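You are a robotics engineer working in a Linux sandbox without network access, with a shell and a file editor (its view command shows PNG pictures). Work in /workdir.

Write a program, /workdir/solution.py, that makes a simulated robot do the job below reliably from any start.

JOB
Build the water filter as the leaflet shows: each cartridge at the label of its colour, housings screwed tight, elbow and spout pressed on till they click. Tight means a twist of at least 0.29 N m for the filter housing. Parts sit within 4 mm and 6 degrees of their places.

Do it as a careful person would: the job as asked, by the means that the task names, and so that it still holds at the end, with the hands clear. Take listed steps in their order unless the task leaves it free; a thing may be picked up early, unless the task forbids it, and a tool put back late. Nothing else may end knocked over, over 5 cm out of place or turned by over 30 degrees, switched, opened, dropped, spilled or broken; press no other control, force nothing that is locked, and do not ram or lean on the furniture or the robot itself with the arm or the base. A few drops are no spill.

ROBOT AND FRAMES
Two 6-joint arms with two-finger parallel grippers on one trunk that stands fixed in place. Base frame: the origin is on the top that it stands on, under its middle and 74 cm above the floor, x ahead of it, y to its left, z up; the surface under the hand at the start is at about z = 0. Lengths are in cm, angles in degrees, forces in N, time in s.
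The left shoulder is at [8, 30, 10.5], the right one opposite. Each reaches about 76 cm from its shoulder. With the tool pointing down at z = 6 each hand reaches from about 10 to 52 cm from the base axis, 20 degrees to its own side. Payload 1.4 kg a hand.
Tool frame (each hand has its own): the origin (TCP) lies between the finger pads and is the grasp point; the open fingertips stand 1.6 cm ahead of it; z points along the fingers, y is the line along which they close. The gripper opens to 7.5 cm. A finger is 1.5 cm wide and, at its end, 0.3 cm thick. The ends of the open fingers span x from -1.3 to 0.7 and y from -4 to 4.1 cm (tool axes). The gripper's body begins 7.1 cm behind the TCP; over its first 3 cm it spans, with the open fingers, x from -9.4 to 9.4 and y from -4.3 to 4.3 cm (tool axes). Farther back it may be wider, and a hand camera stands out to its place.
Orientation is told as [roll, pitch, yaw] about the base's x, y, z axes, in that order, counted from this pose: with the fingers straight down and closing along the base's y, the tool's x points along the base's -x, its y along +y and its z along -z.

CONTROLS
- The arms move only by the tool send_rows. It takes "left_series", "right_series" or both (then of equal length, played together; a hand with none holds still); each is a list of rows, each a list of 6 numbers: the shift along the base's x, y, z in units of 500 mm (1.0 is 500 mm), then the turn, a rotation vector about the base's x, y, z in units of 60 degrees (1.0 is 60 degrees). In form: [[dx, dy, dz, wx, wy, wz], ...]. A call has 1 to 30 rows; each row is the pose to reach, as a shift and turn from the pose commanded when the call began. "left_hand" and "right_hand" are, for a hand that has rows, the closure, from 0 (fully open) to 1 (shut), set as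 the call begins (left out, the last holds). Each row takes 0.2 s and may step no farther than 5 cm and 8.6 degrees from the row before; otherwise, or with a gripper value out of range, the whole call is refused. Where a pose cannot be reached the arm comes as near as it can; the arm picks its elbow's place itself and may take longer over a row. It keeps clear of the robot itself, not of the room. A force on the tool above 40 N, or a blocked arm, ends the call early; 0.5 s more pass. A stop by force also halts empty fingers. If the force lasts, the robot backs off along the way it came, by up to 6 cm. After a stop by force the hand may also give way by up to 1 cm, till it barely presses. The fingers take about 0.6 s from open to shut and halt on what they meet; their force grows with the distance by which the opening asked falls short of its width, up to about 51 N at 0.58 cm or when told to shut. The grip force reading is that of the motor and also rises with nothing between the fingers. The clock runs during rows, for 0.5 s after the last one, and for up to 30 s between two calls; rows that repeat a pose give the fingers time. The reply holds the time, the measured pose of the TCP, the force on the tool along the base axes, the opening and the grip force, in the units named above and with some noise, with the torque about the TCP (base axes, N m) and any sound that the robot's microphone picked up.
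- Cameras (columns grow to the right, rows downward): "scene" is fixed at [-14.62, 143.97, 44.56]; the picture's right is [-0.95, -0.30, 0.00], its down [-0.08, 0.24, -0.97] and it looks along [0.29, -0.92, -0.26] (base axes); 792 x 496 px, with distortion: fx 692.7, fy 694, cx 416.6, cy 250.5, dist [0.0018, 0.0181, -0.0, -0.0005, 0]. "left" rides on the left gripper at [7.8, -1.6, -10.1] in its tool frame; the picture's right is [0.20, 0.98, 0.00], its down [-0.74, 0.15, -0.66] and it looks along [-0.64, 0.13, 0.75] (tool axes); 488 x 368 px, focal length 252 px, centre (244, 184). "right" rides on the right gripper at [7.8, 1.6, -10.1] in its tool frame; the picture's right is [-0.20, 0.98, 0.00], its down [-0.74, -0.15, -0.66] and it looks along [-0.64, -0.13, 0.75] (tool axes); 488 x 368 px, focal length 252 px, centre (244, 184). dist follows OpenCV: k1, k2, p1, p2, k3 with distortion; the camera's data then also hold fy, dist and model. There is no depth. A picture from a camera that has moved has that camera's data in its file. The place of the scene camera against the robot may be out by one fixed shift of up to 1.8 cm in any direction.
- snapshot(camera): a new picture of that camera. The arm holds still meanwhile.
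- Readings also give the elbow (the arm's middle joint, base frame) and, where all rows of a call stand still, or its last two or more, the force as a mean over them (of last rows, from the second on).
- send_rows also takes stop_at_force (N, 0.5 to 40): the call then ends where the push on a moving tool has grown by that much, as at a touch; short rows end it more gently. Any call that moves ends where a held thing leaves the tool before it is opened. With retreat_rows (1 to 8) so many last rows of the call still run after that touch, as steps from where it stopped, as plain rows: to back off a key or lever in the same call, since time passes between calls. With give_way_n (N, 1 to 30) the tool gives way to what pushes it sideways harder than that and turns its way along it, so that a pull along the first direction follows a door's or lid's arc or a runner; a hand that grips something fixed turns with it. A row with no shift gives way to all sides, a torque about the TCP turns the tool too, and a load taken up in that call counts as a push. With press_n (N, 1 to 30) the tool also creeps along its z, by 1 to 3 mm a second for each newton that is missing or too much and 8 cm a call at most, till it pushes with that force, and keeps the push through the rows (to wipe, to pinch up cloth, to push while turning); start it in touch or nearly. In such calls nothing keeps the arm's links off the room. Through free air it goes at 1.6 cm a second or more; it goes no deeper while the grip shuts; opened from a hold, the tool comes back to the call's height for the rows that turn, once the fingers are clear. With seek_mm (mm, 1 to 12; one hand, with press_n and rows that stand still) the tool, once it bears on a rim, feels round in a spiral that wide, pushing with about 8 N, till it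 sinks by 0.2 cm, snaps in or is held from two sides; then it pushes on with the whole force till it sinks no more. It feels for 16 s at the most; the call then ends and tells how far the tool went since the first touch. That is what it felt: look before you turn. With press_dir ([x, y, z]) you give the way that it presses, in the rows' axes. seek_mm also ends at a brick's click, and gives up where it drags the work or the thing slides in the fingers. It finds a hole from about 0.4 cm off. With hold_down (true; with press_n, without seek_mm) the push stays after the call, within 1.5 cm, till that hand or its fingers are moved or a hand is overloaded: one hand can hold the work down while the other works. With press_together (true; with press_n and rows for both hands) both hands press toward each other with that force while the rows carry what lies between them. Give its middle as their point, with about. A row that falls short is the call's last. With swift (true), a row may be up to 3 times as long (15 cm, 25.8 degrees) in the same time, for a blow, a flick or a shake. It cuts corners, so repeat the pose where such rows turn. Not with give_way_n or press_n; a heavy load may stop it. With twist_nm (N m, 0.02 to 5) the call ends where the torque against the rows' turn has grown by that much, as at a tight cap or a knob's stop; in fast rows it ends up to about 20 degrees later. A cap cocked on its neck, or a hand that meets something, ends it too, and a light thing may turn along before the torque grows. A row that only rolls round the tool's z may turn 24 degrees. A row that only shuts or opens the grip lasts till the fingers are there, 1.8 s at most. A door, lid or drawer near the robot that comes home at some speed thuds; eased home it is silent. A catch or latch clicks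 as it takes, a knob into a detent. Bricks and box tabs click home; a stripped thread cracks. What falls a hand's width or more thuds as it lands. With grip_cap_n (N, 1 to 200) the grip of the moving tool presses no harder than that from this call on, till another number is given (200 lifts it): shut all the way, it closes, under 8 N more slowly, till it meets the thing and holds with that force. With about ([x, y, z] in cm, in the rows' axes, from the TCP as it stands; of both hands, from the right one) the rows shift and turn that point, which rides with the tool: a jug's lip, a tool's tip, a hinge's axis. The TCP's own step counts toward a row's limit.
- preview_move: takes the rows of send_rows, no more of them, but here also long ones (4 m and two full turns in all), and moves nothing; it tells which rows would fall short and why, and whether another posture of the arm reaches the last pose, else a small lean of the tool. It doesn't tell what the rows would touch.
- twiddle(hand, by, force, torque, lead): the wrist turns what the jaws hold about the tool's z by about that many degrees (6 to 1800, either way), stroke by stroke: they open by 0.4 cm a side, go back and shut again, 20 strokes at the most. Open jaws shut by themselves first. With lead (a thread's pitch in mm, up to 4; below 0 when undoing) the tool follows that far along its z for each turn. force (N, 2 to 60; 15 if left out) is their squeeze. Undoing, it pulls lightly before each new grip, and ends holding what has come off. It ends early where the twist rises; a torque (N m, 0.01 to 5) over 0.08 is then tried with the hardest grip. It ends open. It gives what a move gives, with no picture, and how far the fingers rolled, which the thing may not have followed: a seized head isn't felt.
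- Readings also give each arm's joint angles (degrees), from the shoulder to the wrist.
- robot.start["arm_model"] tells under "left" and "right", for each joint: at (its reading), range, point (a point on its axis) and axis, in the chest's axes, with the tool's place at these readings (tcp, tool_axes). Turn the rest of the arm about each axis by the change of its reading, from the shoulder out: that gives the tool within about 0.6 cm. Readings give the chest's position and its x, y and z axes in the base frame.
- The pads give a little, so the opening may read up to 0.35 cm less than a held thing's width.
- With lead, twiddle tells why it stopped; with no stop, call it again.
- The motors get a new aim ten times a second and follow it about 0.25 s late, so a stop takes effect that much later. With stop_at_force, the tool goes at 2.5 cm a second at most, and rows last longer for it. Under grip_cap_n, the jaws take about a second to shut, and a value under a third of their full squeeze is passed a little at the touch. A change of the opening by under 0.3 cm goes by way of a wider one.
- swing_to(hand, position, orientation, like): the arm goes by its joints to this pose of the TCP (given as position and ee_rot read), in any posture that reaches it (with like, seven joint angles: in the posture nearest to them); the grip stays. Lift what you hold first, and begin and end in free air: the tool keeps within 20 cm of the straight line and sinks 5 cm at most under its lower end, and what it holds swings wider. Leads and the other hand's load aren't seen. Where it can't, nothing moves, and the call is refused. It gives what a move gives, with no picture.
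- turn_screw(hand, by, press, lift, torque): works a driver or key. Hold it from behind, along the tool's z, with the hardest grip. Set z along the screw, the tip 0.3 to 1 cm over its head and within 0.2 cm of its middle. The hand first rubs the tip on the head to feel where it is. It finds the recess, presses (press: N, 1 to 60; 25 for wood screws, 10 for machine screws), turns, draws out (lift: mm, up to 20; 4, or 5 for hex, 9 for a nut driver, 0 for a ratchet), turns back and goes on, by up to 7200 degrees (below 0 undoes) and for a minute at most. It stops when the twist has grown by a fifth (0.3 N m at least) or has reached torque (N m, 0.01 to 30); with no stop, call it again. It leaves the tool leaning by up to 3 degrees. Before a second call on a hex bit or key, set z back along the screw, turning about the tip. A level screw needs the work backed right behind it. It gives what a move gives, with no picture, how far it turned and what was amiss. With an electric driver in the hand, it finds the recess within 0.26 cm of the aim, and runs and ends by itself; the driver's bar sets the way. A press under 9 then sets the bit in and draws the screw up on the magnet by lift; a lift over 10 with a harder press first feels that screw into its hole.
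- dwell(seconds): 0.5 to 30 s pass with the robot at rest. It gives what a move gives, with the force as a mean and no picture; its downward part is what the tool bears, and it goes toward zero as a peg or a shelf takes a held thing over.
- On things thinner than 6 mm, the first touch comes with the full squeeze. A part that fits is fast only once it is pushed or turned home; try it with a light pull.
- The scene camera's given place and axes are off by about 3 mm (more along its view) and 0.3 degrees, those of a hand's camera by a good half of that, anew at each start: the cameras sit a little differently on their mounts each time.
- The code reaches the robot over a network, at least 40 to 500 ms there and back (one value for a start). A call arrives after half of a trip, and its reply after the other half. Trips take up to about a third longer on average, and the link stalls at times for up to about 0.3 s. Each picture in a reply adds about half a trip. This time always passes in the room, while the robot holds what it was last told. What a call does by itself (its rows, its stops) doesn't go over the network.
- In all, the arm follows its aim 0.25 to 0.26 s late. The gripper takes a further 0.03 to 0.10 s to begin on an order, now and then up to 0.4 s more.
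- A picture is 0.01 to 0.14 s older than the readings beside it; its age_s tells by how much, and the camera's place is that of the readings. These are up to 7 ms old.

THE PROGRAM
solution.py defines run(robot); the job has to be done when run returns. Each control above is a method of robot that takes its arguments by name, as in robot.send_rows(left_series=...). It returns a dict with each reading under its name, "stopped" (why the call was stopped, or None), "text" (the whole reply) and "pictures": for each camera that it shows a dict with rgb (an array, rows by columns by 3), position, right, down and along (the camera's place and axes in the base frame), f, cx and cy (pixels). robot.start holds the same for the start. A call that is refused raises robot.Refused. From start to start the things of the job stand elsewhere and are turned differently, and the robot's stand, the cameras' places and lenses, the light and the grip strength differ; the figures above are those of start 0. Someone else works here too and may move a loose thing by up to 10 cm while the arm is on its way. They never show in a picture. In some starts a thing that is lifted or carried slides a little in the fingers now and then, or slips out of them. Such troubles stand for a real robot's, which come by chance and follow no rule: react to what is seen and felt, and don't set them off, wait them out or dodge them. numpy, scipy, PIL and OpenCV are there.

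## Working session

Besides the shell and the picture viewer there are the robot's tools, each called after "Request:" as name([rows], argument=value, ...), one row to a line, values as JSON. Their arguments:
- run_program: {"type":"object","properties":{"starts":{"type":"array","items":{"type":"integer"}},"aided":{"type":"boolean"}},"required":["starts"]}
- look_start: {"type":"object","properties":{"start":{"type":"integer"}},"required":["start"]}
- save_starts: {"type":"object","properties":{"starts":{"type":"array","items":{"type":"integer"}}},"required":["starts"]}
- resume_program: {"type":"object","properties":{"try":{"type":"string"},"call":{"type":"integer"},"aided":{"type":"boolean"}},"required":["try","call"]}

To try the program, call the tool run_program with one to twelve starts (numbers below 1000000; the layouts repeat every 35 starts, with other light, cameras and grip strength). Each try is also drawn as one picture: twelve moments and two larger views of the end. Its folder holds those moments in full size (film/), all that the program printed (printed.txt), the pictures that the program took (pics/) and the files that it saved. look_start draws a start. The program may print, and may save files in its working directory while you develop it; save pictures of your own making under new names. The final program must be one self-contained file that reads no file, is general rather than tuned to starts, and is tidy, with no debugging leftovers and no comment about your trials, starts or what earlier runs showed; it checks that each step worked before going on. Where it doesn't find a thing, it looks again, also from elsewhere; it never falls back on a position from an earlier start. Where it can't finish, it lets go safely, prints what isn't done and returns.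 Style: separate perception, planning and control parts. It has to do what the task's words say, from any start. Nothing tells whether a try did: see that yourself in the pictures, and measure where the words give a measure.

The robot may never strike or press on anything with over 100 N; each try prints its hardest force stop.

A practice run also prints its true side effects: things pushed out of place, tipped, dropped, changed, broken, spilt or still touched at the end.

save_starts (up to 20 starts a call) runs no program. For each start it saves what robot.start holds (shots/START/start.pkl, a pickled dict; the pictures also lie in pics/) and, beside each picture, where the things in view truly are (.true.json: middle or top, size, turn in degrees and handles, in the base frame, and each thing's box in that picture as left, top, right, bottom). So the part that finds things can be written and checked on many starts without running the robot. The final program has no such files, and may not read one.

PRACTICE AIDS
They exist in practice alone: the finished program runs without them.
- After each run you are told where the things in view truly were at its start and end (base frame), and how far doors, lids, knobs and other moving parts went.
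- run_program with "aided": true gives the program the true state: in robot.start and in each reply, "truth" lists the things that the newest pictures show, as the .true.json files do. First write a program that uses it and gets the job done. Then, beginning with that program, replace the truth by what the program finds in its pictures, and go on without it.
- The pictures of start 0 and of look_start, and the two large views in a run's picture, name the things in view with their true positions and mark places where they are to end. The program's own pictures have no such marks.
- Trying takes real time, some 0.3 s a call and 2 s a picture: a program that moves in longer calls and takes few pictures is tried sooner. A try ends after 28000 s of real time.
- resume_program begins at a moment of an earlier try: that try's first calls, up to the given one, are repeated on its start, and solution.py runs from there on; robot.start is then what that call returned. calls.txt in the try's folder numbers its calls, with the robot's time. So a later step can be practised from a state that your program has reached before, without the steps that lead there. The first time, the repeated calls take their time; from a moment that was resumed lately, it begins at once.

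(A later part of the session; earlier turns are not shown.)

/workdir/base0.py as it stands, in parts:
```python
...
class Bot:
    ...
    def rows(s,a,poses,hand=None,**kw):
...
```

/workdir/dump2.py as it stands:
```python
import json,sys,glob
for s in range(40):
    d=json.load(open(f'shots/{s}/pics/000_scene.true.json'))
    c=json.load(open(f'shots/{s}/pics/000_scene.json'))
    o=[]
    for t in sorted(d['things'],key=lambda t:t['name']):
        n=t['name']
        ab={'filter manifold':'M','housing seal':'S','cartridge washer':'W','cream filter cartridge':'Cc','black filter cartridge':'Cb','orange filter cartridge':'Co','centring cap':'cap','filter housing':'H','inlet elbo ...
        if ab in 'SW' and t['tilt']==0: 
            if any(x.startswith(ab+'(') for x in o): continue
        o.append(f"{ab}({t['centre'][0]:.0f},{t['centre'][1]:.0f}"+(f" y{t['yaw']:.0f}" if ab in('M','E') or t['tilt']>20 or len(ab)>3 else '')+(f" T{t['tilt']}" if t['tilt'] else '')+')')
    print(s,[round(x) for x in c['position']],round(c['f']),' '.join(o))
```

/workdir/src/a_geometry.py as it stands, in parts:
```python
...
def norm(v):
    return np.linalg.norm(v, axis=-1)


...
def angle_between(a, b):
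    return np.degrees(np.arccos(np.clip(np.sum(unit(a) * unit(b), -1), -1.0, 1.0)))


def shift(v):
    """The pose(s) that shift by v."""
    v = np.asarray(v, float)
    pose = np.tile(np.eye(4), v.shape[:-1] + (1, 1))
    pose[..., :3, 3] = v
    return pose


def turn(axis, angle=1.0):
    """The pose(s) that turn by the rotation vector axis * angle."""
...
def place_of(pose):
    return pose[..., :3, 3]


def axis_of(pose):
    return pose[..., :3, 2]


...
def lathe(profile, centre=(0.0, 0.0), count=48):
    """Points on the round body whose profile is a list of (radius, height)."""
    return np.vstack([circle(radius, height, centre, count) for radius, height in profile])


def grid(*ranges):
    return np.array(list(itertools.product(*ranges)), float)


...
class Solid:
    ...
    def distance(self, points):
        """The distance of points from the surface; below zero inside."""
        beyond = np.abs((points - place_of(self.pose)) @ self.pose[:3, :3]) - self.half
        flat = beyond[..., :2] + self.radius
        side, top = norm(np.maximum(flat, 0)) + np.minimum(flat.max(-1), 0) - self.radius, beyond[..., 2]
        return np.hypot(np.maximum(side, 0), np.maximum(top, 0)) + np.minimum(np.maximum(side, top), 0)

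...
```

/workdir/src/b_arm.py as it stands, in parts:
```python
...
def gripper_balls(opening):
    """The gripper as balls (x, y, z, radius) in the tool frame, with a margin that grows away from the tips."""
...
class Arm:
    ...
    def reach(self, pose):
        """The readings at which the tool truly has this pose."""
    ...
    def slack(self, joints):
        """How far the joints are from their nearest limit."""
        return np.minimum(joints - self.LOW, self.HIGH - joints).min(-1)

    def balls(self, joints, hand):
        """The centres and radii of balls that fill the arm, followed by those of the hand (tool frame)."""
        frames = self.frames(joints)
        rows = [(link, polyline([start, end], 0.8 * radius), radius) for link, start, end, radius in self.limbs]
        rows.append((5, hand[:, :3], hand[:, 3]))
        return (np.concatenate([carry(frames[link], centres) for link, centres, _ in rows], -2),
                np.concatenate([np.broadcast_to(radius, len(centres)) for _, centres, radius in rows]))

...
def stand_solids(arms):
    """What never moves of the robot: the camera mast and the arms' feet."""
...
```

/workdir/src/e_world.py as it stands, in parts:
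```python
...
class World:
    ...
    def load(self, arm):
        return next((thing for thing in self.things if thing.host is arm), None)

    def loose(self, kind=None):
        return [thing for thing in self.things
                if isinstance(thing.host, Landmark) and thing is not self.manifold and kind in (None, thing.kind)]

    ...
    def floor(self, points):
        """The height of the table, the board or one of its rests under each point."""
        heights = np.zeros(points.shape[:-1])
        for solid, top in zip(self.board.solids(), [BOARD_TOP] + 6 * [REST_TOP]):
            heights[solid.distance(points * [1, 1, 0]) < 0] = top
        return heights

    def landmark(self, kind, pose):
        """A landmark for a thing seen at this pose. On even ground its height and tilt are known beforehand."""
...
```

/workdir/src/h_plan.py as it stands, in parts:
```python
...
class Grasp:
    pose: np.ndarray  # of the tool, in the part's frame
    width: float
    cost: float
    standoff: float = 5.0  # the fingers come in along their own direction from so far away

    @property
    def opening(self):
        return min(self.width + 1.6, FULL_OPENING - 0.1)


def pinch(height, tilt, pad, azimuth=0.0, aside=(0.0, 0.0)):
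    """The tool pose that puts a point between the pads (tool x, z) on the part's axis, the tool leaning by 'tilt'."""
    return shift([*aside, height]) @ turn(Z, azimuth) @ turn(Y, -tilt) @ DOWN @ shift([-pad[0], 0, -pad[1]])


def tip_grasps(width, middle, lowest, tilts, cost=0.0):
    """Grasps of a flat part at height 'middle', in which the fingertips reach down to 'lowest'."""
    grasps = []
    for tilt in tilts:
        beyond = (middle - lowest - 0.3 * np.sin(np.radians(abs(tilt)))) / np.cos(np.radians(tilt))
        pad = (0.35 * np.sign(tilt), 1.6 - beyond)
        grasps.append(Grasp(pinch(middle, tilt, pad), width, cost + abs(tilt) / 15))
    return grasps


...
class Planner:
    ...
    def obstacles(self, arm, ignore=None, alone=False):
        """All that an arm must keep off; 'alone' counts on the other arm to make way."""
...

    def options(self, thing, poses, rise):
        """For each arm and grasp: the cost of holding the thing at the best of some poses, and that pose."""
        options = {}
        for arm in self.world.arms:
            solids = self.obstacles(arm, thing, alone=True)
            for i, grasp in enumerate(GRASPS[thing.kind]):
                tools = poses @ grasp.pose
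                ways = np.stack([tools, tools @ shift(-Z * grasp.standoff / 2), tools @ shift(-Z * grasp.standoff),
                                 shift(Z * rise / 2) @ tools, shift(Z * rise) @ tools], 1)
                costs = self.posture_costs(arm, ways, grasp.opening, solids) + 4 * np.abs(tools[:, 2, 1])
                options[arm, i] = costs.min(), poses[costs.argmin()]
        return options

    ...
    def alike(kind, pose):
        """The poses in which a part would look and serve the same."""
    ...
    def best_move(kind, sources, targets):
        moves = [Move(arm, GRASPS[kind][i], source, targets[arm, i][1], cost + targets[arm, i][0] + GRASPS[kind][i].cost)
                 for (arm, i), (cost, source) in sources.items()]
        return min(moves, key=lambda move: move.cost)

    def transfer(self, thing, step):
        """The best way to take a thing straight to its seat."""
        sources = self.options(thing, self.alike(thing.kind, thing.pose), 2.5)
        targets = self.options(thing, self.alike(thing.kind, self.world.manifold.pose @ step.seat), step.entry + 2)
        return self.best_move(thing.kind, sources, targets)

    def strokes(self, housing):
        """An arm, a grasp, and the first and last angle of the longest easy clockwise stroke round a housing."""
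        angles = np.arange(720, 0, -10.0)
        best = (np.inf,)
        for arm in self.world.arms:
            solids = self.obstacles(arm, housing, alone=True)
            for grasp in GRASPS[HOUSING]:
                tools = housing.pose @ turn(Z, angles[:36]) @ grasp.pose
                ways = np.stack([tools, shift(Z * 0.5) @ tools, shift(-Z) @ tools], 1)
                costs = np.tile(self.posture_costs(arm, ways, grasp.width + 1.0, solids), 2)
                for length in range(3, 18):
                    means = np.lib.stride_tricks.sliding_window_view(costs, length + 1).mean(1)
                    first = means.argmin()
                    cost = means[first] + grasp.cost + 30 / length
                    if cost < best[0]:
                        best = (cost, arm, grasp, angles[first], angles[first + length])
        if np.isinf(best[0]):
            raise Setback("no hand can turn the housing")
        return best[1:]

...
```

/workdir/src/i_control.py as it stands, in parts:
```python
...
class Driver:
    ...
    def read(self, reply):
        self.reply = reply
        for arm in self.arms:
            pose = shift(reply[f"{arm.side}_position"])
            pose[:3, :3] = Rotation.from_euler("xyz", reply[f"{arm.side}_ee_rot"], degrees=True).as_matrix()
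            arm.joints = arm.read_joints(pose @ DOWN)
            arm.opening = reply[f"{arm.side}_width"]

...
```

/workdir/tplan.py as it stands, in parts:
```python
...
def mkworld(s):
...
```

```bash
cd /workdir && cat src/i_control.py src/j_task.py build.py dev.py truthlib.py tplan.py geo.py
```

```text
from h_plan import *
# ======================================================================================
# Control
# ======================================================================================


class Driver:
    """Sends the arms along postures and keeps their readings."""

    FRICTION_LAG = np.array([0.18, 0.42, 0.36, 0.26, 0.28, 0.3])  # by how much each joint trails its command

    def __init__(self, robot, arms):
        self.robot = robot
        self.arms = arms
        self.lead = {arm: np.zeros(6) for arm in arms}
        self.reply = None
        self.read(robot.start)

    def read(self, reply):
        self.reply = reply
        for arm in self.arms:
            pose = shift(reply[f"{arm.side}_position"])
            pose[:3, :3] = Rotation.from_euler("xyz", reply[f"{arm.side}_ee_rot"], degrees=True).as_matrix()
            arm.joints = arm.read_joints(pose @ DOWN)
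            arm.opening = reply[f"{arm.side}_width"]

    def force(self, arm):
        return np.array(self.reply[f"{arm.side}_ft_force"])

    def torque(self, arm):
        return np.array(self.reply[f"{arm.side}_ft_torque"])

    def send(self, arm, poses, start, opening=None, **options):
        """One call whose rows lead from 'start' through the poses. Tells why it stopped, or None."""
        rows = np.hstack([place_of(poses - start) / 50, turn_of(poses @ inverse(start)) / 60])
        options[f"{arm.side}_series"] = rows.tolist()
        if opening is not None:
            options[f"{arm.side}_hand"] = float(np.clip(1 - opening / FULL_OPENING, 0, 1))
        try:
            self.read(self.robot.send_rows(**options))
        except self.robot.Refused as refusal:
            raise Setback(f"a move was refused: {refusal}") from refusal
        if self.reply["stopped"]:
            self.lead = {each: np.zeros(6) for each in self.arms}
        return self.reply["stopped"]

    def follow(self, arm, way, opening=None, pace=1.0, **options):
        """Go through postures, easing in and out, each joint commanded ahead by its friction lag."""
        way = polyline(np.vstack([arm.joints, way]), 1.0)
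        tools = arm.read_pose(way)
        effort = [norm(place_of(tools[1:] - tools[:-1])) / 4.0, np.abs(np.diff(way, axis=0)).max(1) / 8.0,
                  norm(turn_of(tools[1:] @ inverse(tools[:-1]))) / 7.0]
        effort = np.append(0, np.cumsum(np.max(effort, 0))) / pace
        count = int(effort[-1] + min(3.0, 1 + 2 * effort[-1]))
        speeds = np.minimum(3, np.minimum(np.arange(count) + 1, count - np.arange(count)))
        rows = np.column_stack([np.interp(np.cumsum(speeds) / speeds.sum() * effort[-1], effort, j) for j in way.T])
        for chunk in np.array_split(rows, (count + 23) // 24):
            start = arm.read_pose(arm.joints + self.lead[arm])
            commands = []
            for row, change in zip(chunk, np.diff(chunk, axis=0, prepend=[arm.joints])):
                self.lead[arm] = np.clip(self.lead[arm] + 3 * change, -self.FRICTION_LAG, self.FRICTION_LAG)
                commands.append(row + self.lead[arm])
            if self.send(arm, arm.read_pose(np.array(commands)), start, opening, **options):
                break
        return self.reply["stopped"]

    def travel(self, arm, way, opening=None, pace=1.0):
        """Follow postures through free air."""
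        if self.follow(arm, way, opening, pace):
            raise Setback(f"the {arm.side} arm was stopped: {self.reply['stopped']}")

    @staticmethod
    def line(arm, goal):
        """The postures on the straight way to a tool pose."""
        way = arm.reach(blend(arm.pose, goal, np.linspace(0.1, 1, 10)))
        if arm.slack(way).min() < -6:
            raise Setback("a pose is out of reach")
        return way.clip(Arm.LOW - 1.2, Arm.HIGH + 1.2)

    def glide(self, arm, goal, opening=None, pace=0.5):
        self.travel(arm, self.line(arm, goal), opening, pace)

    def settle(self, arm, goal, tolerance=0.08, point=(0, 0, 0)):
        """Go to a tool pose and correct by the readings till a point of the tool is within a tolerance."""
        for _ in range(5):
            if norm(carry(arm.pose, [point]) - carry(goal, [point]))[0] < tolerance:
                break
            self.glide(arm, goal, pace=0.3)

    def grip(self, arm, opening, **options):
        self.send(arm, shift(np.zeros((3, 3))), np.eye(4), opening, **options)

    def push(self, arm, way, rows=1, **options):
        """Shift the command, whatever the arm has made of the last one."""
        return self.send(arm, shift(np.linspace(0, 1, rows + 1)[1:, None] * way), np.eye(4), **options)
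from i_control import *
# ======================================================================================
# The job
# ======================================================================================

SQUEEZE = {SEAL: 15, WASHER: 15, CAP: 20, HOUSING: 200, ELBOW: 200, SPOUT: 200, **dict.fromkeys(CARTRIDGES, 30)}


class Builder:
    def __init__(self, robot):
        self.robot = robot
        chest = np.array(robot.start["chest position"])
        models = robot.start["arm_model"]
        self.arms = [Arm(side, chest + [*models[side]["point"][0][:2], models[side]["point"][1][2]]) for side in SIDES]
        self.world = World(self.arms)
        self.planner = Planner(self.world)
        self.driver = Driver(robot, self.arms)

    def view(self, arm=None):
        camera = arm.side if arm else "scene"
        return self.world.view(self.robot.snapshot(camera=camera)["pictures"][camera], arm)

    def go(self, arm, joints, opening=None):
        way = self.planner.route(arm, joints, max(arm.opening, opening or 0))
        self.driver.travel(arm, way, opening, 0.8 if self.world.load(arm) else 1.0)

    def make_way(self, arm):
        for other in self.arms:
            if other is not arm and joint_distance(other.joints, PARKED) > 5:
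                self.go(other, PARKED)

    def survey(self):
        world = self.world
        world.board = find_board(world.view(self.robot.start["pictures"]["scene"]))
        for arm in self.arms:
            self.go(arm, PARKED)
            self.driver.grip(arm, 0.3)
        views = []
        for arm, stops in self.planner.survey([self.view(arm) for arm in self.arms], 6).items():
            self.make_way(arm)
            for joints in stops:
                self.go(arm, joints)
                views.append(self.view(arm))
        calibrate_on_board(world, views)
        self.detect(views)
        chart(world, views, world.things)
        self.planner.uncharted = []

    def pick(self, thing, move):
        arm, grasp, driver = move.arm, move.grasp, self.driver
        hold = inverse(thing.pose) @ move.source
        self.make_way(arm)
        self.go(arm, arm.reach(move.source @ grasp.pose @ shift(-Z * grasp.standoff)), grasp.opening)
        for back in (1.0, 0.0):
            if not sight(self.world, self.view(arm), thing):
                raise Setback(f"the {thing.kind.name} isn't where it was")
            driver.settle(arm, thing.pose @ hold @ grasp.pose @ shift(-Z * back), 0.08 + 0.3 * back)
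        sight(self.world, self.view(arm), thing)
        driver.grip(arm, 0.0, grip_cap_n=SQUEEZE[thing.kind])
        seat = inverse(arm.pose) @ thing.pose @ hold
        seat[1, 3] = 0
        thing.host, thing.seat = arm, seat
        driver.glide(arm, shift(Z * 2.5) @ arm.pose, pace=0.3)
        if abs(arm.opening - grasp.width) > 0.6 or not sight_held(self.world, self.view(arm), thing):
            raise Setback(f"the {thing.kind.name} isn't in the fingers")
import sys,re,glob
names=[f for f in sorted(glob.glob('src/*.py'),key=lambda f:f.replace('c_vision','c1'))]
mods=[f[4:-3] for f in names]
out=[]
for f in names+sys.argv[1:]:
    s=open(f).read()
    s=''.join(l for l in s.splitlines(True) if not any(l.startswith(f'from {m} import') for m in mods))
    out.append(s.strip('\n'))
open('solution.py','w').write('\n\n\n'.join(out)+'\n')
compile(open('solution.py').read(),'solution.py','exec')
import sys; sys.path.insert(0,'/workdir/src')
import pickle, glob, json
from j_task import *
from mont import mont
np.set_printoptions(precision=2,suppress=True,linewidth=170)
def tpose(t):
    return shift(t['centre'])@turn(Z,t['yaw'])
def draw(view,items,scale=2,crop=None,flip=True):
    im=cv2.resize(view.rgb.clip(0,255).astype(np.uint8),None,fx=scale,fy=scale,interpolation=cv2.INTER_CUBIC)
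    allp=[]
    for pts,col in items:
        if len(pts)==0: continue
        uv=view.project(pts) if pts.shape[-1]==3 else pts
        allp.append(uv)
        for u in uv: cv2.circle(im,(int(round((u[0]+.5)*scale-.5)),int(round((u[1]+.5)*scale-.5))),1,col,-1)
    if crop:
        c=(np.clip(allp[0].mean(0),crop,view.size-crop)*scale).astype(int) if allp else (view.size*scale//2).astype(int); r=int(crop*scale)
        im=im[c[1]-r:c[1]+r,c[0]-r:c[0]+r]
    return np.ascontiguousarray(im[::-1,::-1] if flip and view.arm else im)
def fitpts(f,k=0):
    if not f.traces: return []
    v,t=f.traces[k]; g=np.abs(t.gaps(v,f.pose)); ok=(g<1)&(t.strengths>.3); P=carry(f.pose,t.points)
    return [(P[ok],(0,255,0)),(P[~ok],(255,0,255))]

def mkarms(): return [Arm(s,[6,30*k,10.5]) for s,k in SIDES.items()]
def setread(arms,r):
    for a in arms:
        P=shift(r[a.side+'_position']); P[:3,:3]=Rotation.from_euler('xyz',r[a.side+'_ee_rot'],degrees=True).as_matrix(); a.joints=a.read_joints(P@DOWN); a.opening=r[a.side+'_width']
KINDS={'filter manifold':MANIFOLD,'housing seal':SEAL,'cartridge washer':WASHER,'centring cap':CAP,'filter housing':HOUSING,'inlet elbow':ELBOW,'swan-neck spout':SPOUT,**{f'{c} filter cartridge':k for c,k in zip(('cream','black','orange'),CARTRIDGES)}}
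def true_pose(t,board,k90=0):
    k=KINDS[t['name']]; c=np.array(t['centre'],float); R=turn(Z,t['yaw'])
    if t['tilt']>60: R=R@turn(Z,90*k90)@turn(Y,90)
    elif t['tilt']:
        d=c-board; out=X*np.sign(d[0]) if abs(abs(d[0])-15.5)<abs(abs(d[1])-41) else Y*np.sign(d[1])
        R=turn(np.cross(Z,out),t['tilt'])@R
    return shift(c)@R@shift([.59*(k is ELBOW),2.05*(k is SPOUT),-.3 if k is MANIFOLD else -k.height/2])
from dev import *
import geo,time
exec(open('truthlib.py').read())
def mkworld(s):
    rng=np.random.default_rng(s)
    W=World(mkarms()); x0,y0=geo.anchor(s); B=shift([x0-9.5,y0,0]); W.board=Thing(BOARD,Landmark(B,B,np.eye(6)))
    T=[t for t in geo.truth(s) if t['name'] in KINDS]; N=[t['name'] for t in T]
    if 'inlet elbow' not in N: T.append(dict(name='inlet elbow',centre=[x0+2,y0+14,2.4],yaw=rng.uniform(-180,180),tilt=0))
    if 'swan-neck spout' not in N: T.append(dict(name='swan-neck spout',centre=[x0,y0-14.5,7.05],yaw=-90,tilt=0))
    for t in T:
        k=KINDS[t['name']]; th=Thing(k,W.landmark(k,true_pose(t,B[:3,3]))); W.things.append(th)
        if k is MANIFOLD: W.manifold=th
    for a in W.arms: a.joints=PARKED.copy()
    return W
if __name__=='__main__':
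  for s in map(int,sys.argv[1:]):
    W=mkworld(s); P=Planner(W); P.uncharted=[]; o=[]; t0=time.time()
    for st in leaflet_steps():
        L=W.loose(st.kind)
        if not L: th=Thing(st.kind,W.manifold,st.seat); W.things.append(th); continue
        m,th=min(((P.transfer(t,st),t) for t in L),key=lambda x:x[0].cost)
        tilt=angle_between(axis_of(m.grasp.pose),-Z)
        o.append(f"{st.kind.name[:2]}:{m.arm.side[0]}{tilt:.0f}/{m.cost:.0f}" if m.cost<99 else f"{st.kind.name[:2].upper()}!"+('src' if min(c for c,_ in P.options(th,P.alike(th.kind,th.pose),2.5).values())>99 else '')+('dst' if min(c for c,_ in P.options(th,P.alike(th.kind,W.manifold.pose@st.seat),st.entry+2).values())>99 else ''))
        if m.cost<99:
            try:
                a=m.arm
                for b in W.arms:
                    if b is not a: b.joints=PARKED.copy()
                P.route(a,a.reach(m.source@m.grasp.pose@shift(-Z*m.grasp.standoff)),m.grasp.opening)
                a.joints=a.reach(shift(Z*2.5)@m.source@m.grasp.pose); th.host,th.seat=a,inverse(m.grasp.pose)
                P.route(a,a.reach(shift(Z*(st.entry+2))@m.target@m.grasp.pose),m.grasp.width)
                a.joints=a.reach(m.target@m.grasp.pose@shift(-Z*m.grasp.standoff))
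            except Setback as e: o.append('NOROUTE')
        th.host,th.seat=W.manifold,st.seat
        if st.kind is HOUSING:
            try: a,g,a0,a1=P.strokes(th); o.append(f"[{a.side[0]}{angle_between(axis_of(g.pose),-Z):.0f} {a0-a1:.0f}]")
            except Setback: o.append('[NONE]')
    print(s,f'{time.time()-t0:.0f}s',' '.join(o))
import numpy as np, cv2, pickle, json
def project(pic,P):
    d=np.asarray(P,float)-pic['position']; z=d@pic['along']; x=d@pic['right']/z; y=d@pic['down']/z
    if pic.get('dist') is not None:
        k1,k2,p1,p2,k3=pic['dist']; r=x*x+y*y; g=1+r*(k1+r*(k2+r*k3))
        x,y=x*g+2*p1*x*y+p2*(r+2*x*x),y*g+p1*(r+2*y*y)+2*p2*x*y
    return np.stack([pic['f']*x+pic['cx'],pic.get('fy',pic['f'])*y+pic['cy']],-1),z
def ortho(pic,xr,yr,z,res):
    xs=np.arange(xr[1],xr[0],-1/res); ys=np.arange(yr[1],yr[0],-1/res)
    P=np.stack([*np.meshgrid(xs,ys,indexing='ij'),np.full((len(xs),len(ys)),z)],-1)
    uv,d=project(pic,P); uv[d<0]=-9
    return cv2.remap(pic['rgb'],uv.astype(np.float32),None,cv2.INTER_CUBIC)
def truth(s): return json.load(open(f'shots/{s}/pics/000_scene.true.json'))['things']
def start(s): return pickle.load(open(f'shots/{s}/start.pkl','rb'))
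def anchor(s):
    T=truth(s); return [t for t in T if 'washer' in t['name']][0]['centre'][0],[t for t in T if 'seal' in t['name']][0]['centre'][1]-23.5
```

```bash
cd /workdir && cat > t11.py <<'E'
from tplan import *
W=mkworld(1); P=Planner(W); P.uncharted=[]
a=W.arms[0]
th=W.loose(SEAL)[1]
poses=P.alike(SEAL,th.pose); tools=poses@GRASPS[SEAL][0].pose
j=a.reach(tools); ok=a.slack(j)>0
print(j[ok][:2])
c,r=a.balls(j[ok][3:4],gripper_balls(7))
for i,s in enumerate(P.obstacles(a,th,True)):
    d=s.distance(c[0])-r
    if d.min()<0: print(i,place_of(s.pose),s.half,np.flatnonzero(d<0),d.min(), c[0][d.argmin()])
E
python t11.py
```

```text
[[ -9.59   9.08 117.52  53.4    0.    80.41]
 [ -8.96  11.33 114.81  53.86   0.    66.04]]
17 [ 6. 30. 11.] [5.6 5.6 4. ] [0] -1.9523195777192175 [ 9.89 29.56 17.65]
```

View /workdir/start0/pics/000_scene.png

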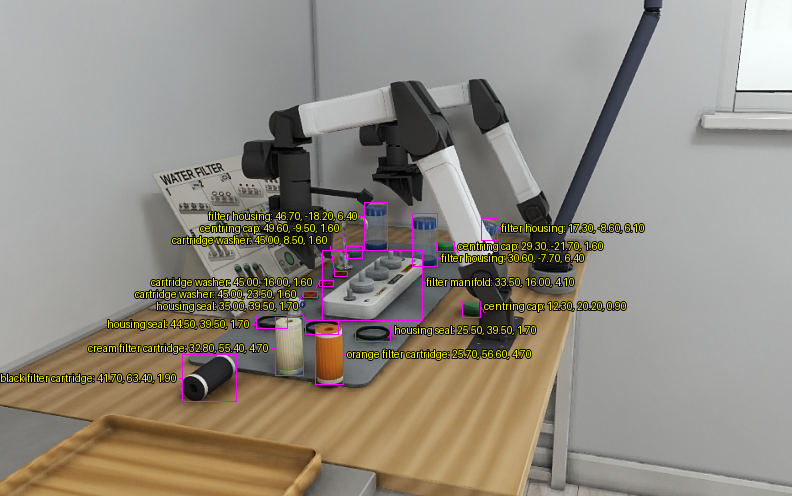

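```bash
cd /workdir && python - <<'E'
import re
s=open('src/b_arm.py').read()
s=s.replace('''"""The centres and radii of balls that fill the arm, followed by those of the hand (tool frame)."""''','''"""The centres and radii of balls that fill the arm from its elbow on, and of those of the hand (tool frame)."""''')
s=s.replace("for link, start, end, radius in self.limbs]\n        rows.append","for link, start, end, radius in self.limbs[1:]]\n        rows.append")
open('src/b_arm.py','w').write(s)
E
python tplan.py 1 0 2
```

```text
1 3s se:l0/9 se:l0/9 se:l0/9 wa:l0/9 wa:l0/9 wa:r0/11 cr:l10/1 bl:l10/1 or:l20/2 ca:l10/2 ca:l20/2 CA!src ho:r45/2 [l0 170] ho:r35/2 [l15 170] ho:r35/2 [r15 150] EL!src sp:l45/4
0 3s se:l0/9 se:l0/9 se:l0/9 wa:l0/9 wa:l0/9 WA! cr:l10/1 BL!src or:l10/1 ca:l10/2 ca:l30/3 ca:r30/5 ho:l25/2 [l0 170] ho:l25/3 [l0 160] ho:r35/2 [l15 170] EL! sp:l30/2
2 3s se:l0/9 se:l0/9 se:l0/9 wa:l0/9 wa:l0/9 WA! cr:l60/6 bl:l20/2 or:l10/1 ca:r20/2 ca:l10/2 ca:r40/3 ho:l25/2 [l0 170] ho:l35/2 [l0 170] ho:r55/4 [l0 170] EL! SP!dst
```

```bash
cd /workdir && df -h . | tail -1; du -sh runs shots; ls runs; ls runs/005_start1* | head -30; ls runs/005_start1*/pics | head -8; head -12 runs/005_start1*/calls.txt; cat solution.py | tail -40
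```

```text
/dev/vda        252G  1.8G   80G   3% /
259M	runs
126M	shots
003_start0
004_start0
004_start10
004_start2
004_start21
005_start23
005_start34
005_start35
    data=[]; fr=[]
    def rec(a,tag,cam=None):
        d=robot.snapshot(camera=cam or a)
        data.append(dict(tag=tag,arm=a,cam=cam or a,read={k:v for k,v in b.last.items() if k!='pictures'},cmd=dict(b.cmd),pic=d['pictures'][cam or a],truth=d['truth']))
        return d['truth']
    home={a:np.array([0,-15,85,85,0,0.]) for a in BASE}
    for a in BASE:
        q=ik(a,*b.cmd[a]); q[1]-=15; q[2]-=12
        b.joint(a,*fk(a,q)); b.joint(a,*fk(a,home[a]))
    a='left'
    def go(tag,qs):
        b.rows(a,[fk(a,q) for q in qs]); fr.append((tag,np.array(qs),{k:v for k,v in b.last.items() if k not in('pictures','truth','text')}))
    q0=np.array([-15,8,85,77,0,10.]); b.joint(a,*fk(a,q0))
    for k in list(np.arange(0,2.1,.25))+list(np.arange(1.75,-1.1,-.25))+list(np.arange(-.75,1.1,.25)): go('ramp',[q0+k*np.array([1,1,-1,1,1,1])])
    for i in range(3): go('still',[fr[-1][1][-1]]*5)
    for i in range(5):
        t=q0+rng.normal(0,1,6); go('step',[t]); go('dither',[t+s*np.array([.6,1,-1,1,1,1]) for s in (1.5,-1.3,1.1,-.9,.7,-.5,.3,0)])
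    for i in range(5):
        t=q0+rng.normal(0,1,6); go('dither2',[t+s*np.array([.6,1,-1,1,1,1]) for s in np.repeat((1.1,-.95,.8,-.65,.5,-.35,0),2)])
    b.joint(a,*fk(a,home[a]),hand=1.0)
    b.joint(a,*fk(a,np.array([-25,-15,95,85,0,0.])))
    T=rec(a,'x')+robot.start['truth']; seen=set()
    y0=[t for t in T if 'seal' in t['name']][0]['centre'][1]-23.5
    for a in BASE:
        for t in T:
            c=np.array(t['centre']); side='left' if c[1]>-3 else 'right'
            if side!=a or t['name'] in seen or 'manif' in t['name'] or c[0]<20: continue
            seen.add(t['name']); n=0
            for tries in range(3000):
                d=c-BASE[a]
                yaw=np.degrees(np.arctan2(d[1],d[0]))+rng.uniform(-110,110); tilt=rng.uniform(-35,25)
                R=rot(Z,yaw)@rot(Y,-tilt)@DOWN
                p=c-R@(CAM[a][0]+rng.uniform(19,29)*np.array([-.4,0,.92])); q=ik(a,p,R)
                if margin(q)<3 or p[2]<15.5 or p[0]>44 or np.hypot(*p[:2])<20 or abs(q[0])>60 or q[2]>130 or p[1]<y0-42: continue
                q0=ik(a,*b.cmd[a])
                if min(fk(a,q0+(q-q0)*s)[0][2] for s in np.linspace(0,1,9))<15: continue
                b.joint(a,p,R,hand=1.0); T+=rec(a,t['name']); n+=1
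                if n==4: break
        b.joint(a,*fk(a,home[a]))
    pickle.dump(data,open('data.pkl','wb')); pickle.dump(fr,open('fr.pkl','wb'))ls: cannot access 'runs/005_start1*': No such file or directory
ls: cannot access 'runs/005_start1*/pics': No such file or directory
head: cannot open 'runs/005_start1*/calls.txt' for reading: No such file or directory
```

```bash
cd /workdir && ls runs/005_start23; ls runs/005_start23/pics | head -8; sed -n '1,4p;60,70p' runs/005_start23/calls.txt | cut -c1-220; cat mont.py; python - <<'E'
import pickle
d=pickle.load(open('runs/005_start23/data.pkl','rb'))
print(d[3]['read']['text']); print(d[3]['truth'][:2])
E
python dump2.py | cut -c1-260 | head -12
```

```text
calls.txt
data.pkl
film
film.png
fr.pkl
pics
printed.txt
solution.py
000_left.json
000_left.png
000_right.json
000_right.png
000_scene.json
000_scene.png
068_left.json
068_left.png
1 1.8 s send_rows
2 3.5 s send_rows
3 5.4 s send_rows
4 7.0 s send_rows
60 86.8 s send_rows
61 87.0 s snapshot
62 91.5 s send_rows
63 91.7 s snapshot
64 94.8 s send_rows
65 95.0 s snapshot
66 96.4 s send_rows
67 96.5 s snapshot
68 99.5 s send_rows
69 99.7 s snapshot
70 102.6 s send_rows
import sys
from PIL import Image
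def mont(files,out,cols=2,scale=1.0,flip=False):
    ims=[Image.open(f).convert('RGB') if isinstance(f,str) else Image.fromarray(f) for f in files]
    if flip: ims=[i.rotate(180) for i in ims]
    ims=[i.resize((int(i.width*scale),int(i.height*scale)),Image.LANCZOS) for i in ims]
    w=max(i.width for i in ims);h=max(i.height for i in ims)
    W=Image.new('RGB',(w*cols,h*((len(ims)+cols-1)//cols)))
    for k,i in enumerate(ims): W.paste(i,((k%cols)*w,(k//cols)*h))
    W.save(out)
if __name__=='__main__':
    mont(sys.argv[5:],sys.argv[1],int(sys.argv[2]),float(sys.argv[3]),int(sys.argv[4]))
time: 86.8
left_position: [27.02, 39.22, 15.55]
left_ee_rot: [-0.1, 13.3, -68.1]
left_ft_force: [-1.2, 1.3, -0.3]
left_ft_torque: [-0.05, -0.01, 0.03]
left_width: 0.0
left_gripper_force: 39.3
left_joint angles: [-4.1, -5.4, 0.0, 106.2, 83.5, 102.6, -71.6]
left_elbow: [5.34, 30.17, 36.95]
right_position: [28.5, -29.98, 26.41]
right_ee_rot: [0.2, -25.0, -0.1]
right_ft_force: [1.0, 0.6, 0.7]
right_ft_torque: [-0.02, 0.03, -0.03]
right_width: 7.51
right_gripper_force: 0.1
right_joint angles: [0.0, -14.6, 0.0, 84.7, 84.9, 89.8, 0.1]
right_elbow: [1.3, -30.44, 35.74]
left joints allow a turn about the tool's z of: [40.0, -210.0]
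chest position: [-0.02, 0.03, 10.51]
chest axes: [[1.0, 0.0, 0.0], [0.0, 1.0, 0.0], [0.0, 0.0, 1.0]]
[{'name': 'filter manifold', 'centre': [33.5, 16.0, 4.1], 'size': [33.0, 10.4, 6.8], 'yaw': -90.0, 'tilt': 0, 'foot_top_z': [0.7, 7.5]}, {'name': 'housing seal', 'centre': [25.5, 39.5, 1.7], 'size': [5.8, 5.8, 0.5], 'yaw': -90.0, 'tilt': 0, 'foot_top_z': [1.4, 1.9]}]
0 [-15, 144, 45] 693 Cb(42,63 y0 T90) W(45,24) cap(12,20) cap(29,-22) cap(50,-10) Cc(33,55) H(17,-9 T9) H(31,-8) H(47,-18) M(34,16 y-90) S(26,40) Co(26,57)
1 [6, -9, 107] 468 Cb(41,40) W(45,14) cap(15,-10) cap(16,-1) cap(59,-20) Cc(29,39) H(35,-22) H(37,-31 T2) H(44,-17) M(34,6 y-90) S(26,30) Co(22,37)
2 [5, 68, 96] 420 Cb(45,56) W(45,24) cap(26,-8) cap(23,-21) cap(43,-23) Cc(23,62 y0 T90) H(12,-11) H(34,-11) H(44,-14) M(24,15 y117) S(26,40) Co(28,52)
3 [-24, 94, 105] 693 Cb(44,50) W(45,18) cap(11,-2) cap(44,-27) cap(37,-12) Cc(32,44) H(23,-24) H(37,-23) H(59,-16) M(28,11 y-89) S(26,34) E(50,24 y-95) Co(14,41)
4 [-20, 99, 106] 693 Cb(33,60) W(40,24) cap(28,-3) cap(40,-21) cap(16,-5) Cc(26,53) H(18,-20) H(29,-17) H(55,-14 y91 T90) M(24,19 y-90) S(20,40) Co(11,40)
5 [-36, 119, 55] 693 Cb(51,48 y91 T90) W(40,24) cap(19,-6) cap(36,-24) cap(43,-12) Cc(28,53) H(11,-8) H(25,-20) H(30,-8) M(22,16 y104) S(20,40) Co(21,56)
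6 [8, 1, 111] 553 W(45,18) cap(12,14) cap(24,-2) cap(26,-17) Cc(32,48) H(7,-12) H(35,-25) H(46,-12) M(35,10 y-88) S(26,34) E(48,26 y-176) Co(24,50)
7 [-14, 7, 148] 693 Cb(50,44 y172 T90) W(45,4) cap(24,-15) cap(14,-15) cap(24,-1) Cc(38,27) H(21,-43) H(36,-30) H(45,-31) M(34,-4 y-90) S(26,20) Co(22,30)
8 [-9, 109, 44] 693 Cb(56,41) W(45,24) cap(23,12) cap(7,-10) cap(50,-21) Cc(41,48) H(21,-7) H(34,-20) H(50,-13) M(34,16 y-90) S(26,40) Co(28,64)
9 [-13, 37, 141] 693 Cb(39,40) W(45,14) cap(21,6) cap(39,-24) cap(49,-20) Cc(31,40) H(24,-26) H(38,-32) H(48,-31) M(34,6 y-90) S(35,30) E(50,18 y12) Co(35,51)
10 [-31, 112, 92] 693 Cb(49,53 y174 T90) W(45,14) cap(40,5) cap(42,-33) cap(10,-12) Cc(34,53 y-174 T90) H(27,-28) H(35,-20) H(45,-20) M(16,12 y-178 T1) S(26,30) Co(29,41)
11 [4, 67, 90] 596 Cb(54,40) W(45,-4) cap(27,-26) cap(16,-16) cap(53,-30 T11) Cc(45,43 y-172 T90) H(25,-43) H(38,-33) H(49,-42) M(34,-4 y-90) S(26,20) E(46,12 y105) Co(26,34)
```

```bash
cd /workdir && python - <<'E'
s=open('src/h_plan.py').read()
s=s.replace('''    standoff: float = 5.0  # the fingers come in along their own direction from so far away
''','''    standoff: float = 5.0  # the fingers come in along their own direction from so far away
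    drop: float = 0.0  # fingertips that reach below the part have to let it go so far above its seat
''')
s=s.replace("grasps.append(Grasp(pinch(middle, tilt, pad), width, cost + abs(tilt) / 15))","grasps.append(Grasp(pinch(middle, tilt, pad), width, cost + abs(tilt) / 15, drop=max(0.0, 0.1 - lowest)))")
s=s.replace("def options(self, thing, poses, rise):","def options(self, thing, poses, rise, leaving=False):")
s=s.replace("                tools = poses @ grasp.pose\n","                tools = shift(Z * grasp.drop * leaving) @ poses @ grasp.pose\n")
s=s.replace("step.seat), step.entry + 2)","step.seat), step.entry + 2, True)")
s=s.replace('''    def strokes(self, housing):''','''    def free_spots(self, thing, count):
        """Places on even ground, clear of other things and in easy reach, where a thing can be put down."""
        world = self.world
        points = np.vstack([thing.middle * [1, 1, 0], grid(np.arange(16, 52, 3), np.arange(-54, 55, 3), [0])])
        ground = world.floor(points[:, None] + lathe([(thing.kind.radius + 1, 0), (thing.kind.radius / 2, 0)]))
        points[:, 2] = ground[:, 0]
        solids = [solid for other in world.things if other is not thing for solid in other.solids()]
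        room = np.min([solid.distance(points + 2 * Z) for solid in solids + stand_solids(world.arms)], 0)
        room -= thing.kind.radius
        ranges = np.sort([norm((points - arm.base)[:, :2]) for arm in world.arms], 0)
        costs = np.maximum(8 - room, 0) + np.abs(ranges[0] - 28) / 4 + ranges[1] / 15 + norm(points - thing.middle) / 20
        costs[(room < 2.5) | (np.ptp(ground, axis=1) > 0)] = np.inf
        spots = []
        while len(spots) < count and np.isfinite(costs.min()):
            spots.append(points[costs.argmin()])
            costs[norm(points - spots[-1]) < 9] = np.inf
        return spots

    def detour(self, thing, step):
        """The best way to put a thing down so that it can then be taken to its seat."""
        kind = thing.kind
        sources = self.options(thing, self.alike(kind, thing.pose), 2.5)
        targets = self.options(thing, self.alike(kind, self.world.manifold.pose @ step.seat), step.entry + 2, True)
        moves = []
        for spot in self.free_spots(thing, 6):
            for yaw in [0] if kind.round else range(0, 360, 45):
                between = self.options(thing, self.alike(kind, shift(spot) @ turn(Z, yaw)), 2.5, True)
                moves.append(self.best_move(kind, sources, between))
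                moves[-1].cost += self.best_move(kind, between, targets).cost
        return min(moves, key=lambda move: move.cost)

    def strokes(self, housing):''')
open('src/h_plan.py','w').write(s)
s=open('tplan.py').read()
s=s.replace("st.entry+2).values()","st.entry+2,True).values()")
s=s.replace("        tilt=angle","""        if m.cost>99:
            m,th=min(((P.detour(t,st),t) for t in L),key=lambda x:x[0].cost)
            if m.cost<99:
                o.append(f"({m.arm.side[0]}{angle_between(axis_of(m.grasp.pose),-Z):.0f}>{m.target[0,3]:.0f},{m.target[1,3]:.0f})"); th.host=W.landmark(th.kind,m.target); m=P.transfer(th,st)
        tilt=angle""")
open('tplan.py','w').write(s)
E
python tplan.py $(seq 0 17) > /tmp/a & python tplan.py $(seq 18 34) > /tmp/b; wait; cat /tmp/a /tmp/b
```

```text
0 5s se:l0/1 se:l0/1 se:l0/1 wa:l0/1 wa:l0/1 wa:l10/1 cr:l10/1 BL!src or:l10/1 ca:l10/2 ca:l30/3 ca:r30/5 ho:l25/2 [l0 170] ho:l25/3 [l0 160] ho:r35/2 [l15 170] (l0>16,12) el:l20/2 sp:l30/2
1 4s se:l0/1 se:l0/1 se:l0/1 wa:l0/1 wa:l0/1 wa:r10/2 cr:l10/1 bl:l10/1 or:l20/2 ca:l10/2 ca:l20/2 CA!src ho:r45/2 [l0 170] ho:r35/2 [l15 170] ho:r35/2 [r15 150] EL!src sp:l45/4
2 5s se:l0/1 se:l0/1 se:l0/1 wa:l0/1 wa:l0/1 wa:l10/1 cr:l60/6 bl:l20/2 or:l10/1 ca:r20/2 ca:l10/2 ca:r40/3 ho:l25/2 [l0 170] ho:l35/2 [l0 170] ho:r55/4 [l0 170] (l0>16,-3) el:r10/3 SP!dst
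3 2s se:l0/1 se:l0/1 se:l0/1 wa:l0/1 wa:l0/1 cr:l10/1 bl:l10/1 or:l10/1 ca:l10/1 ca:r30/3 (r0>34,-36) ca:r20/2 ho:l35/2 [l0 170] ho:r35/2 [l0 170] ho:r45/3 [l15 170] el:l10/3 sp:r30/2
4 4s se:l0/1 se:l0/1 se:l0/1 wa:l0/1 wa:l0/1 wa:l0/1 cr:l10/1 bl:l10/1 or:l10/3 ca:l20/2 ca:l10/2 ca:r20/2 ho:l35/3 [l0 170] ho:l35/2 [l0 170] HO!src [l0 170] (l0>31,45) el:l10/2 sp:l30/2
5 5s se:l0/1 se:l0/1 se:l0/1 wa:l0/1 wa:l0/1 wa:l0/1 cr:l10/1 BL!src or:l10/2 ca:r20/2 ca:r30/3 ca:l30/6 ho:l25/2 [l0 170] ho:l35/2 [l0 170] ho:l35/3 [l0 170] (l15>28,-12) el:r40/3 (r30>28,-12) sp:l30/3
6 4s se:l0/1 se:l0/1 se:l0/1 wa:l0/1 wa:l0/1 wa:l10/2 cr:l10/1 or:l20/2 ca:l10/2 ca:l20/2 ca:r20/2 ho:l25/2 [l0 170] ho:r45/2 [l15 170] ho:r35/2 [l15 130] (l0>16,12) el:l20/2 sp:l45/3
7 5s se:l0/1 se:l10/1 se:l20/2 wa:r10/1 wa:r10/1 wa:r20/2 cr:l10/1 BL!src or:l30/3 ca:l20/2 ca:l20/2 ca:r10/2 ho:r35/2 [l15 160] ho:r35/2 [r15 160] ho:r25/2 [r0 170] (l0>16,12) el:l20/2 sp:r15/1
8 2s se:l0/1 se:l0/1 se:l0/1 wa:l0/1 wa:l0/1 wa:l10/1 cr:l10/1 bl:l40/3 or:l10/1 ca:l10/1 ca:l10/2 ca:r40/4 ho:l25/2 [l0 170] ho:l45/3 [l0 160] ho:r35/2 [l15 170] el:l20/3 sp:l30/2
9 4s se:l0/1 se:l0/1 wa:l0/1 wa:l0/1 wa:r10/2 cr:l10/1 bl:l10/1 or:l20/2 ca:l10/2 ca:r20/2 ca:r40/6 ho:r45/2 [l0 170] ho:r35/2 [l15 170] ho:r35/2 [r15 150] (l15>34,33) el:l40/3 sp:l45/4
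10 6s se:l0/1 se:l0/1 se:l0/1 wa:l0/1 wa:l0/1 wa:r10/2 CR!src BL!src or:l10/1 ca:l10/1 ca:l10/2 ca:r20/2 ho:r35/2 [l0 170] ho:r35/2 [l0 170] ho:r35/2 [l0 170] (l15>34,33) el:l10/2 sp:l45/6
11 5s se:l0/1 se:l10/1 se:l20/2 wa:r10/1 wa:r10/1 CR!src bl:l20/2 or:l30/3 ca:l20/2 ca:r20/2 CA!src ho:r35/2 [l15 160] ho:r35/2 [r15 160] ho:r25/2 [r0 170] (l0>16,12) el:l20/2 sp:r15/1
12 2s se:r0/1 se:r20/2 se:r30/3 wa:r0/1 wa:r0/1 wa:r0/1 cr:l20/2 bl:l30/3 or:r50/4 ca:r20/2 ca:r10/2 ca:r10/2 ho:r35/2 [r15 170] ho:r25/2 [r0 170] ho:r25/2 [r0 170] el:l40/3 sp:r15/1
13 3s se:l0/1 se:l0/1 se:l0/1 wa:l0/1 wa:l0/1 wa:r10/2 cr:l10/1 bl:l10/1 ca:l20/2 ca:r20/2 ca:r10/3 ho:r35/2 [l0 170] ho:l25/2 [l0 170] ho:r25/2 [l0 170] el:l20/3 SP!dst
14 5s se:l0/1 se:l0/1 se:l0/1 wa:l0/1 wa:l0/1 wa:r10/2 cr:l10/1 BL!src or:r40/4 ca:l10/2 ca:r20/2 ca:l30/3 ho:l35/2 [l0 170] ho:r35/2 [l15 170] ho:r35/2 [r15 150] (l0>16,12) el:l20/2 sp:l45/4
15 3s se:l0/1 se:l0/1 se:l0/1 wa:l0/1 wa:l0/1 wa:l0/1 cr:l10/1 bl:l70/7 or:l10/1 ca:l10/1 ca:l20/2 ca:r30/3 ho:l35/2 [l0 170] ho:l25/3 [l0 170] ho:r35/2 [l0 170] el:l20/3 sp:l30/2
16 4s se:l0/1 se:l0/1 se:l0/1 wa:l0/1 wa:l0/1 wa:r10/1 cr:l10/1 bl:l10/1 OR!src ca:l10/1 ca:r20/2 ca:r20/2 ho:l25/2 [l0 170] ho:r35/2 [l0 170] ho:l35/2 [r15 170] (l0>34,33) el:l20/3 sp:r15/1
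17 4s se:r0/1 se:r20/2 se:r30/3 wa:r0/1 wa:r0/1 wa:r0/1 cr:l20/2 bl:l30/3 or:r10/1 ca:l20/2 ca:r10/3 ca:r10/3 ho:r35/2 [r15 170] ho:r25/2 [r0 170] ho:r25/2 [r0 170] (l15>31,15) el:l40/4 sp:r15/1
18 3s se:r0/1 se:r20/2 se:r30/3 wa:r0/1 wa:r0/1 wa:r0/1 cr:l20/2 bl:l30/3 or:l50/5 ca:r20/2 ca:r10/2 ca:r10/1 ho:r35/2 [r15 170] ho:r25/2 [r0 170] ho:r25/2 [r0 170] el:l40/2 sp:r15/1
19 3s se:l0/1 se:l0/1 se:l0/1 wa:l0/1 wa:l0/1 wa:l10/2 cr:l10/1 bl:l10/1 or:l10/2 ca:l10/1 ca:l10/2 ca:r30/3 ho:l35/2 [l0 170] ho:r45/2 [l0 170] ho:r35/2 [l15 150] el:l40/4 sp:l45/3
20 6s se:l0/1 se:l0/1 se:l0/1 wa:l0/1 wa:l0/1 wa:l10/1 cr:l10/1 bl:l20/2 or:l10/1 ca:l10/2 ca:l10/1 ca:r50/6 ho:r35/2 [l0 170] ho:l35/2 [l0 170] HO!src [l0 170] (l0>16,12) el:r40/2 (r30>16,6) sp:l15/1
21 4s se:l0/1 se:l0/1 se:l0/1 wa:l0/1 wa:l0/1 wa:l0/1 CR!src BL!src or:l50/6 ca:l10/1 ca:l10/1 ca:r20/2 ho:l35/2 [l0 170] ho:r35/2 [l0 170] ho:l35/3 [l15 170] el:l20/2 sp:l30/2
22 5s se:l0/1 se:l0/1 se:l0/1 wa:l0/1 wa:l0/1 wa:l10/1 cr:l10/1 bl:l10/1 or:l10/1 ca:l10/1 ca:l10/2 ca:l40/6 ho:l35/2 [l0 170] ho:l35/2 [l0 170] ho:r55/4 [l0 170] (l40>31,-21) el:r40/3 (r45>40,12) sp:l15/1
23 3s se:l0/1 se:l0/1 se:l0/1 wa:l0/1 wa:l0/1 wa:l10/1 cr:l10/1 bl:l20/2 or:l10/1 ca:l10/1 (r0>16,-3) ca:l10/1 CA!src ho:l25/2 [l0 170] ho:l35/2 [l0 160] ho:r35/2 [l15 170] el:l20/3 sp:l30/2
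24 3s se:l0/1 se:l0/1 se:l0/1 wa:l0/1 wa:l0/1 wa:l10/1 cr:l10/1 BL!src or:l10/1 ca:l10/2 ca:r30/3 ca:l30/3 ho:l35/2 [l0 170] ho:l35/2 [l0 160] ho:r35/2 [l0 170] el:l20/3 sp:l30/2
25 5s se:l0/1 se:l0/1 se:l0/1 wa:l0/1 wa:l0/1 wa:l10/1 cr:l10/1 BL!src or:l70/6 ca:l10/1 ca:r40/4 (r0>16,-12) ca:l20/2 ho:l25/2 [l0 170] ho:l45/3 [l0 160] ho:r35/2 [l15 170] (l0>16,12) el:l20/2 sp:l30/2
26 4s se:r0/1 se:r0/1 se:r20/2 wa:r0/1 wa:r0/1 wa:r0/1 cr:r20/2 bl:r40/4 or:r10/1 ca:r10/1 ca:r10/1 ca:r10/2 ho:r25/2 [r0 170] ho:r25/2 [r0 170] ho:r25/2 [r0 170] (r15>25,9) el:l40/3 sp:r15/1
27 2s se:l0/1 se:l0/1 se:l0/1 wa:l0/1 wa:l0/1 wa:l10/1 cr:l60/6 bl:l30/3 or:l10/1 ca:l10/1 ca:r40/4 CA!src ho:l25/2 [l0 170] ho:l35/2 [l0 160] ho:r35/2 [l15 170] el:l20/3 sp:l30/2
28 4s se:l0/1 se:l0/1 se:l0/1 wa:l0/1 wa:l0/1 wa:l10/1 cr:l10/1 bl:l10/2 or:l10/1 ca:l10/2 ca:l10/2 CA!src ho:l25/2 [l0 170] ho:l45/3 [l0 160] ho:r35/2 [l15 170] (l0>16,12) el:l20/2 sp:l30/2
29 4s se:l0/1 se:l0/1 se:l0/1 wa:l0/1 wa:l0/1 wa:l10/1 cr:l10/1 bl:l10/1 or:l10/1 ca:l10/1 ca:l10/2 (r0>16,6) ca:l20/2 ho:l25/2 [l0 170] ho:l25/2 [l0 160] ho:r35/2 [l15 170] (l0>16,12) el:l20/2 sp:l30/2
30 4s se:l0/1 se:l0/1 se:l0/1 wa:l0/1 wa:l0/1 wa:l10/1 cr:l10/1 bl:l40/4 ca:l10/1 ca:l10/1 ca:r30/3 ho:l35/2 [l0 170] ho:l45/3 [l0 160] HO!src [l0 170] (l15>31,45) el:l10/2 sp:l30/2
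31 4s se:l0/1 se:l0/1 se:l0/1 wa:l0/1 wa:l0/1 wa:l10/2 cr:l10/1 bl:l10/1 or:l10/2 ca:l10/1 ca:l10/3 ca:l30/3 ho:l35/2 [l0 170] ho:r45/2 [l0 170] ho:r35/2 [l15 150] (l0>16,12) el:l20/2 sp:l45/3
32 3s se:l0/1 se:l0/1 se:l0/1 wa:l0/1 wa:l0/1 wa:l0/1 cr:l50/6 bl:l10/1 or:l70/6 ca:l10/1 ca:r30/3 CA!src ho:l35/2 [l0 170] ho:l35/2 [l0 170] ho:l25/2 [l0 170] el:l10/2 sp:l30/2
33 2s se:l0/1 se:l0/1 se:l10/1 wa:l0/1 wa:l0/1 wa:r10/2 cr:l10/1 bl:l30/3 or:l20/2 ca:l10/2 ca:r20/3 ca:r30/3 ho:l25/2 [l0 170] ho:r35/2 [l15 170] ho:r35/2 [r15 150] el:l40/6 sp:l45/4
34 4s se:l0/1 se:l0/1 se:l0/1 wa:l0/1 wa:l0/1 wa:l10/1 cr:l10/1 bl:l50/6 ca:l10/1 ca:l10/2 ca:r50/7 ho:l25/2 [l0 170] ho:l35/2 [l0 160] ho:r35/2 [l15 170] (l15>16,12) el:l20/2 sp:l30/2
```

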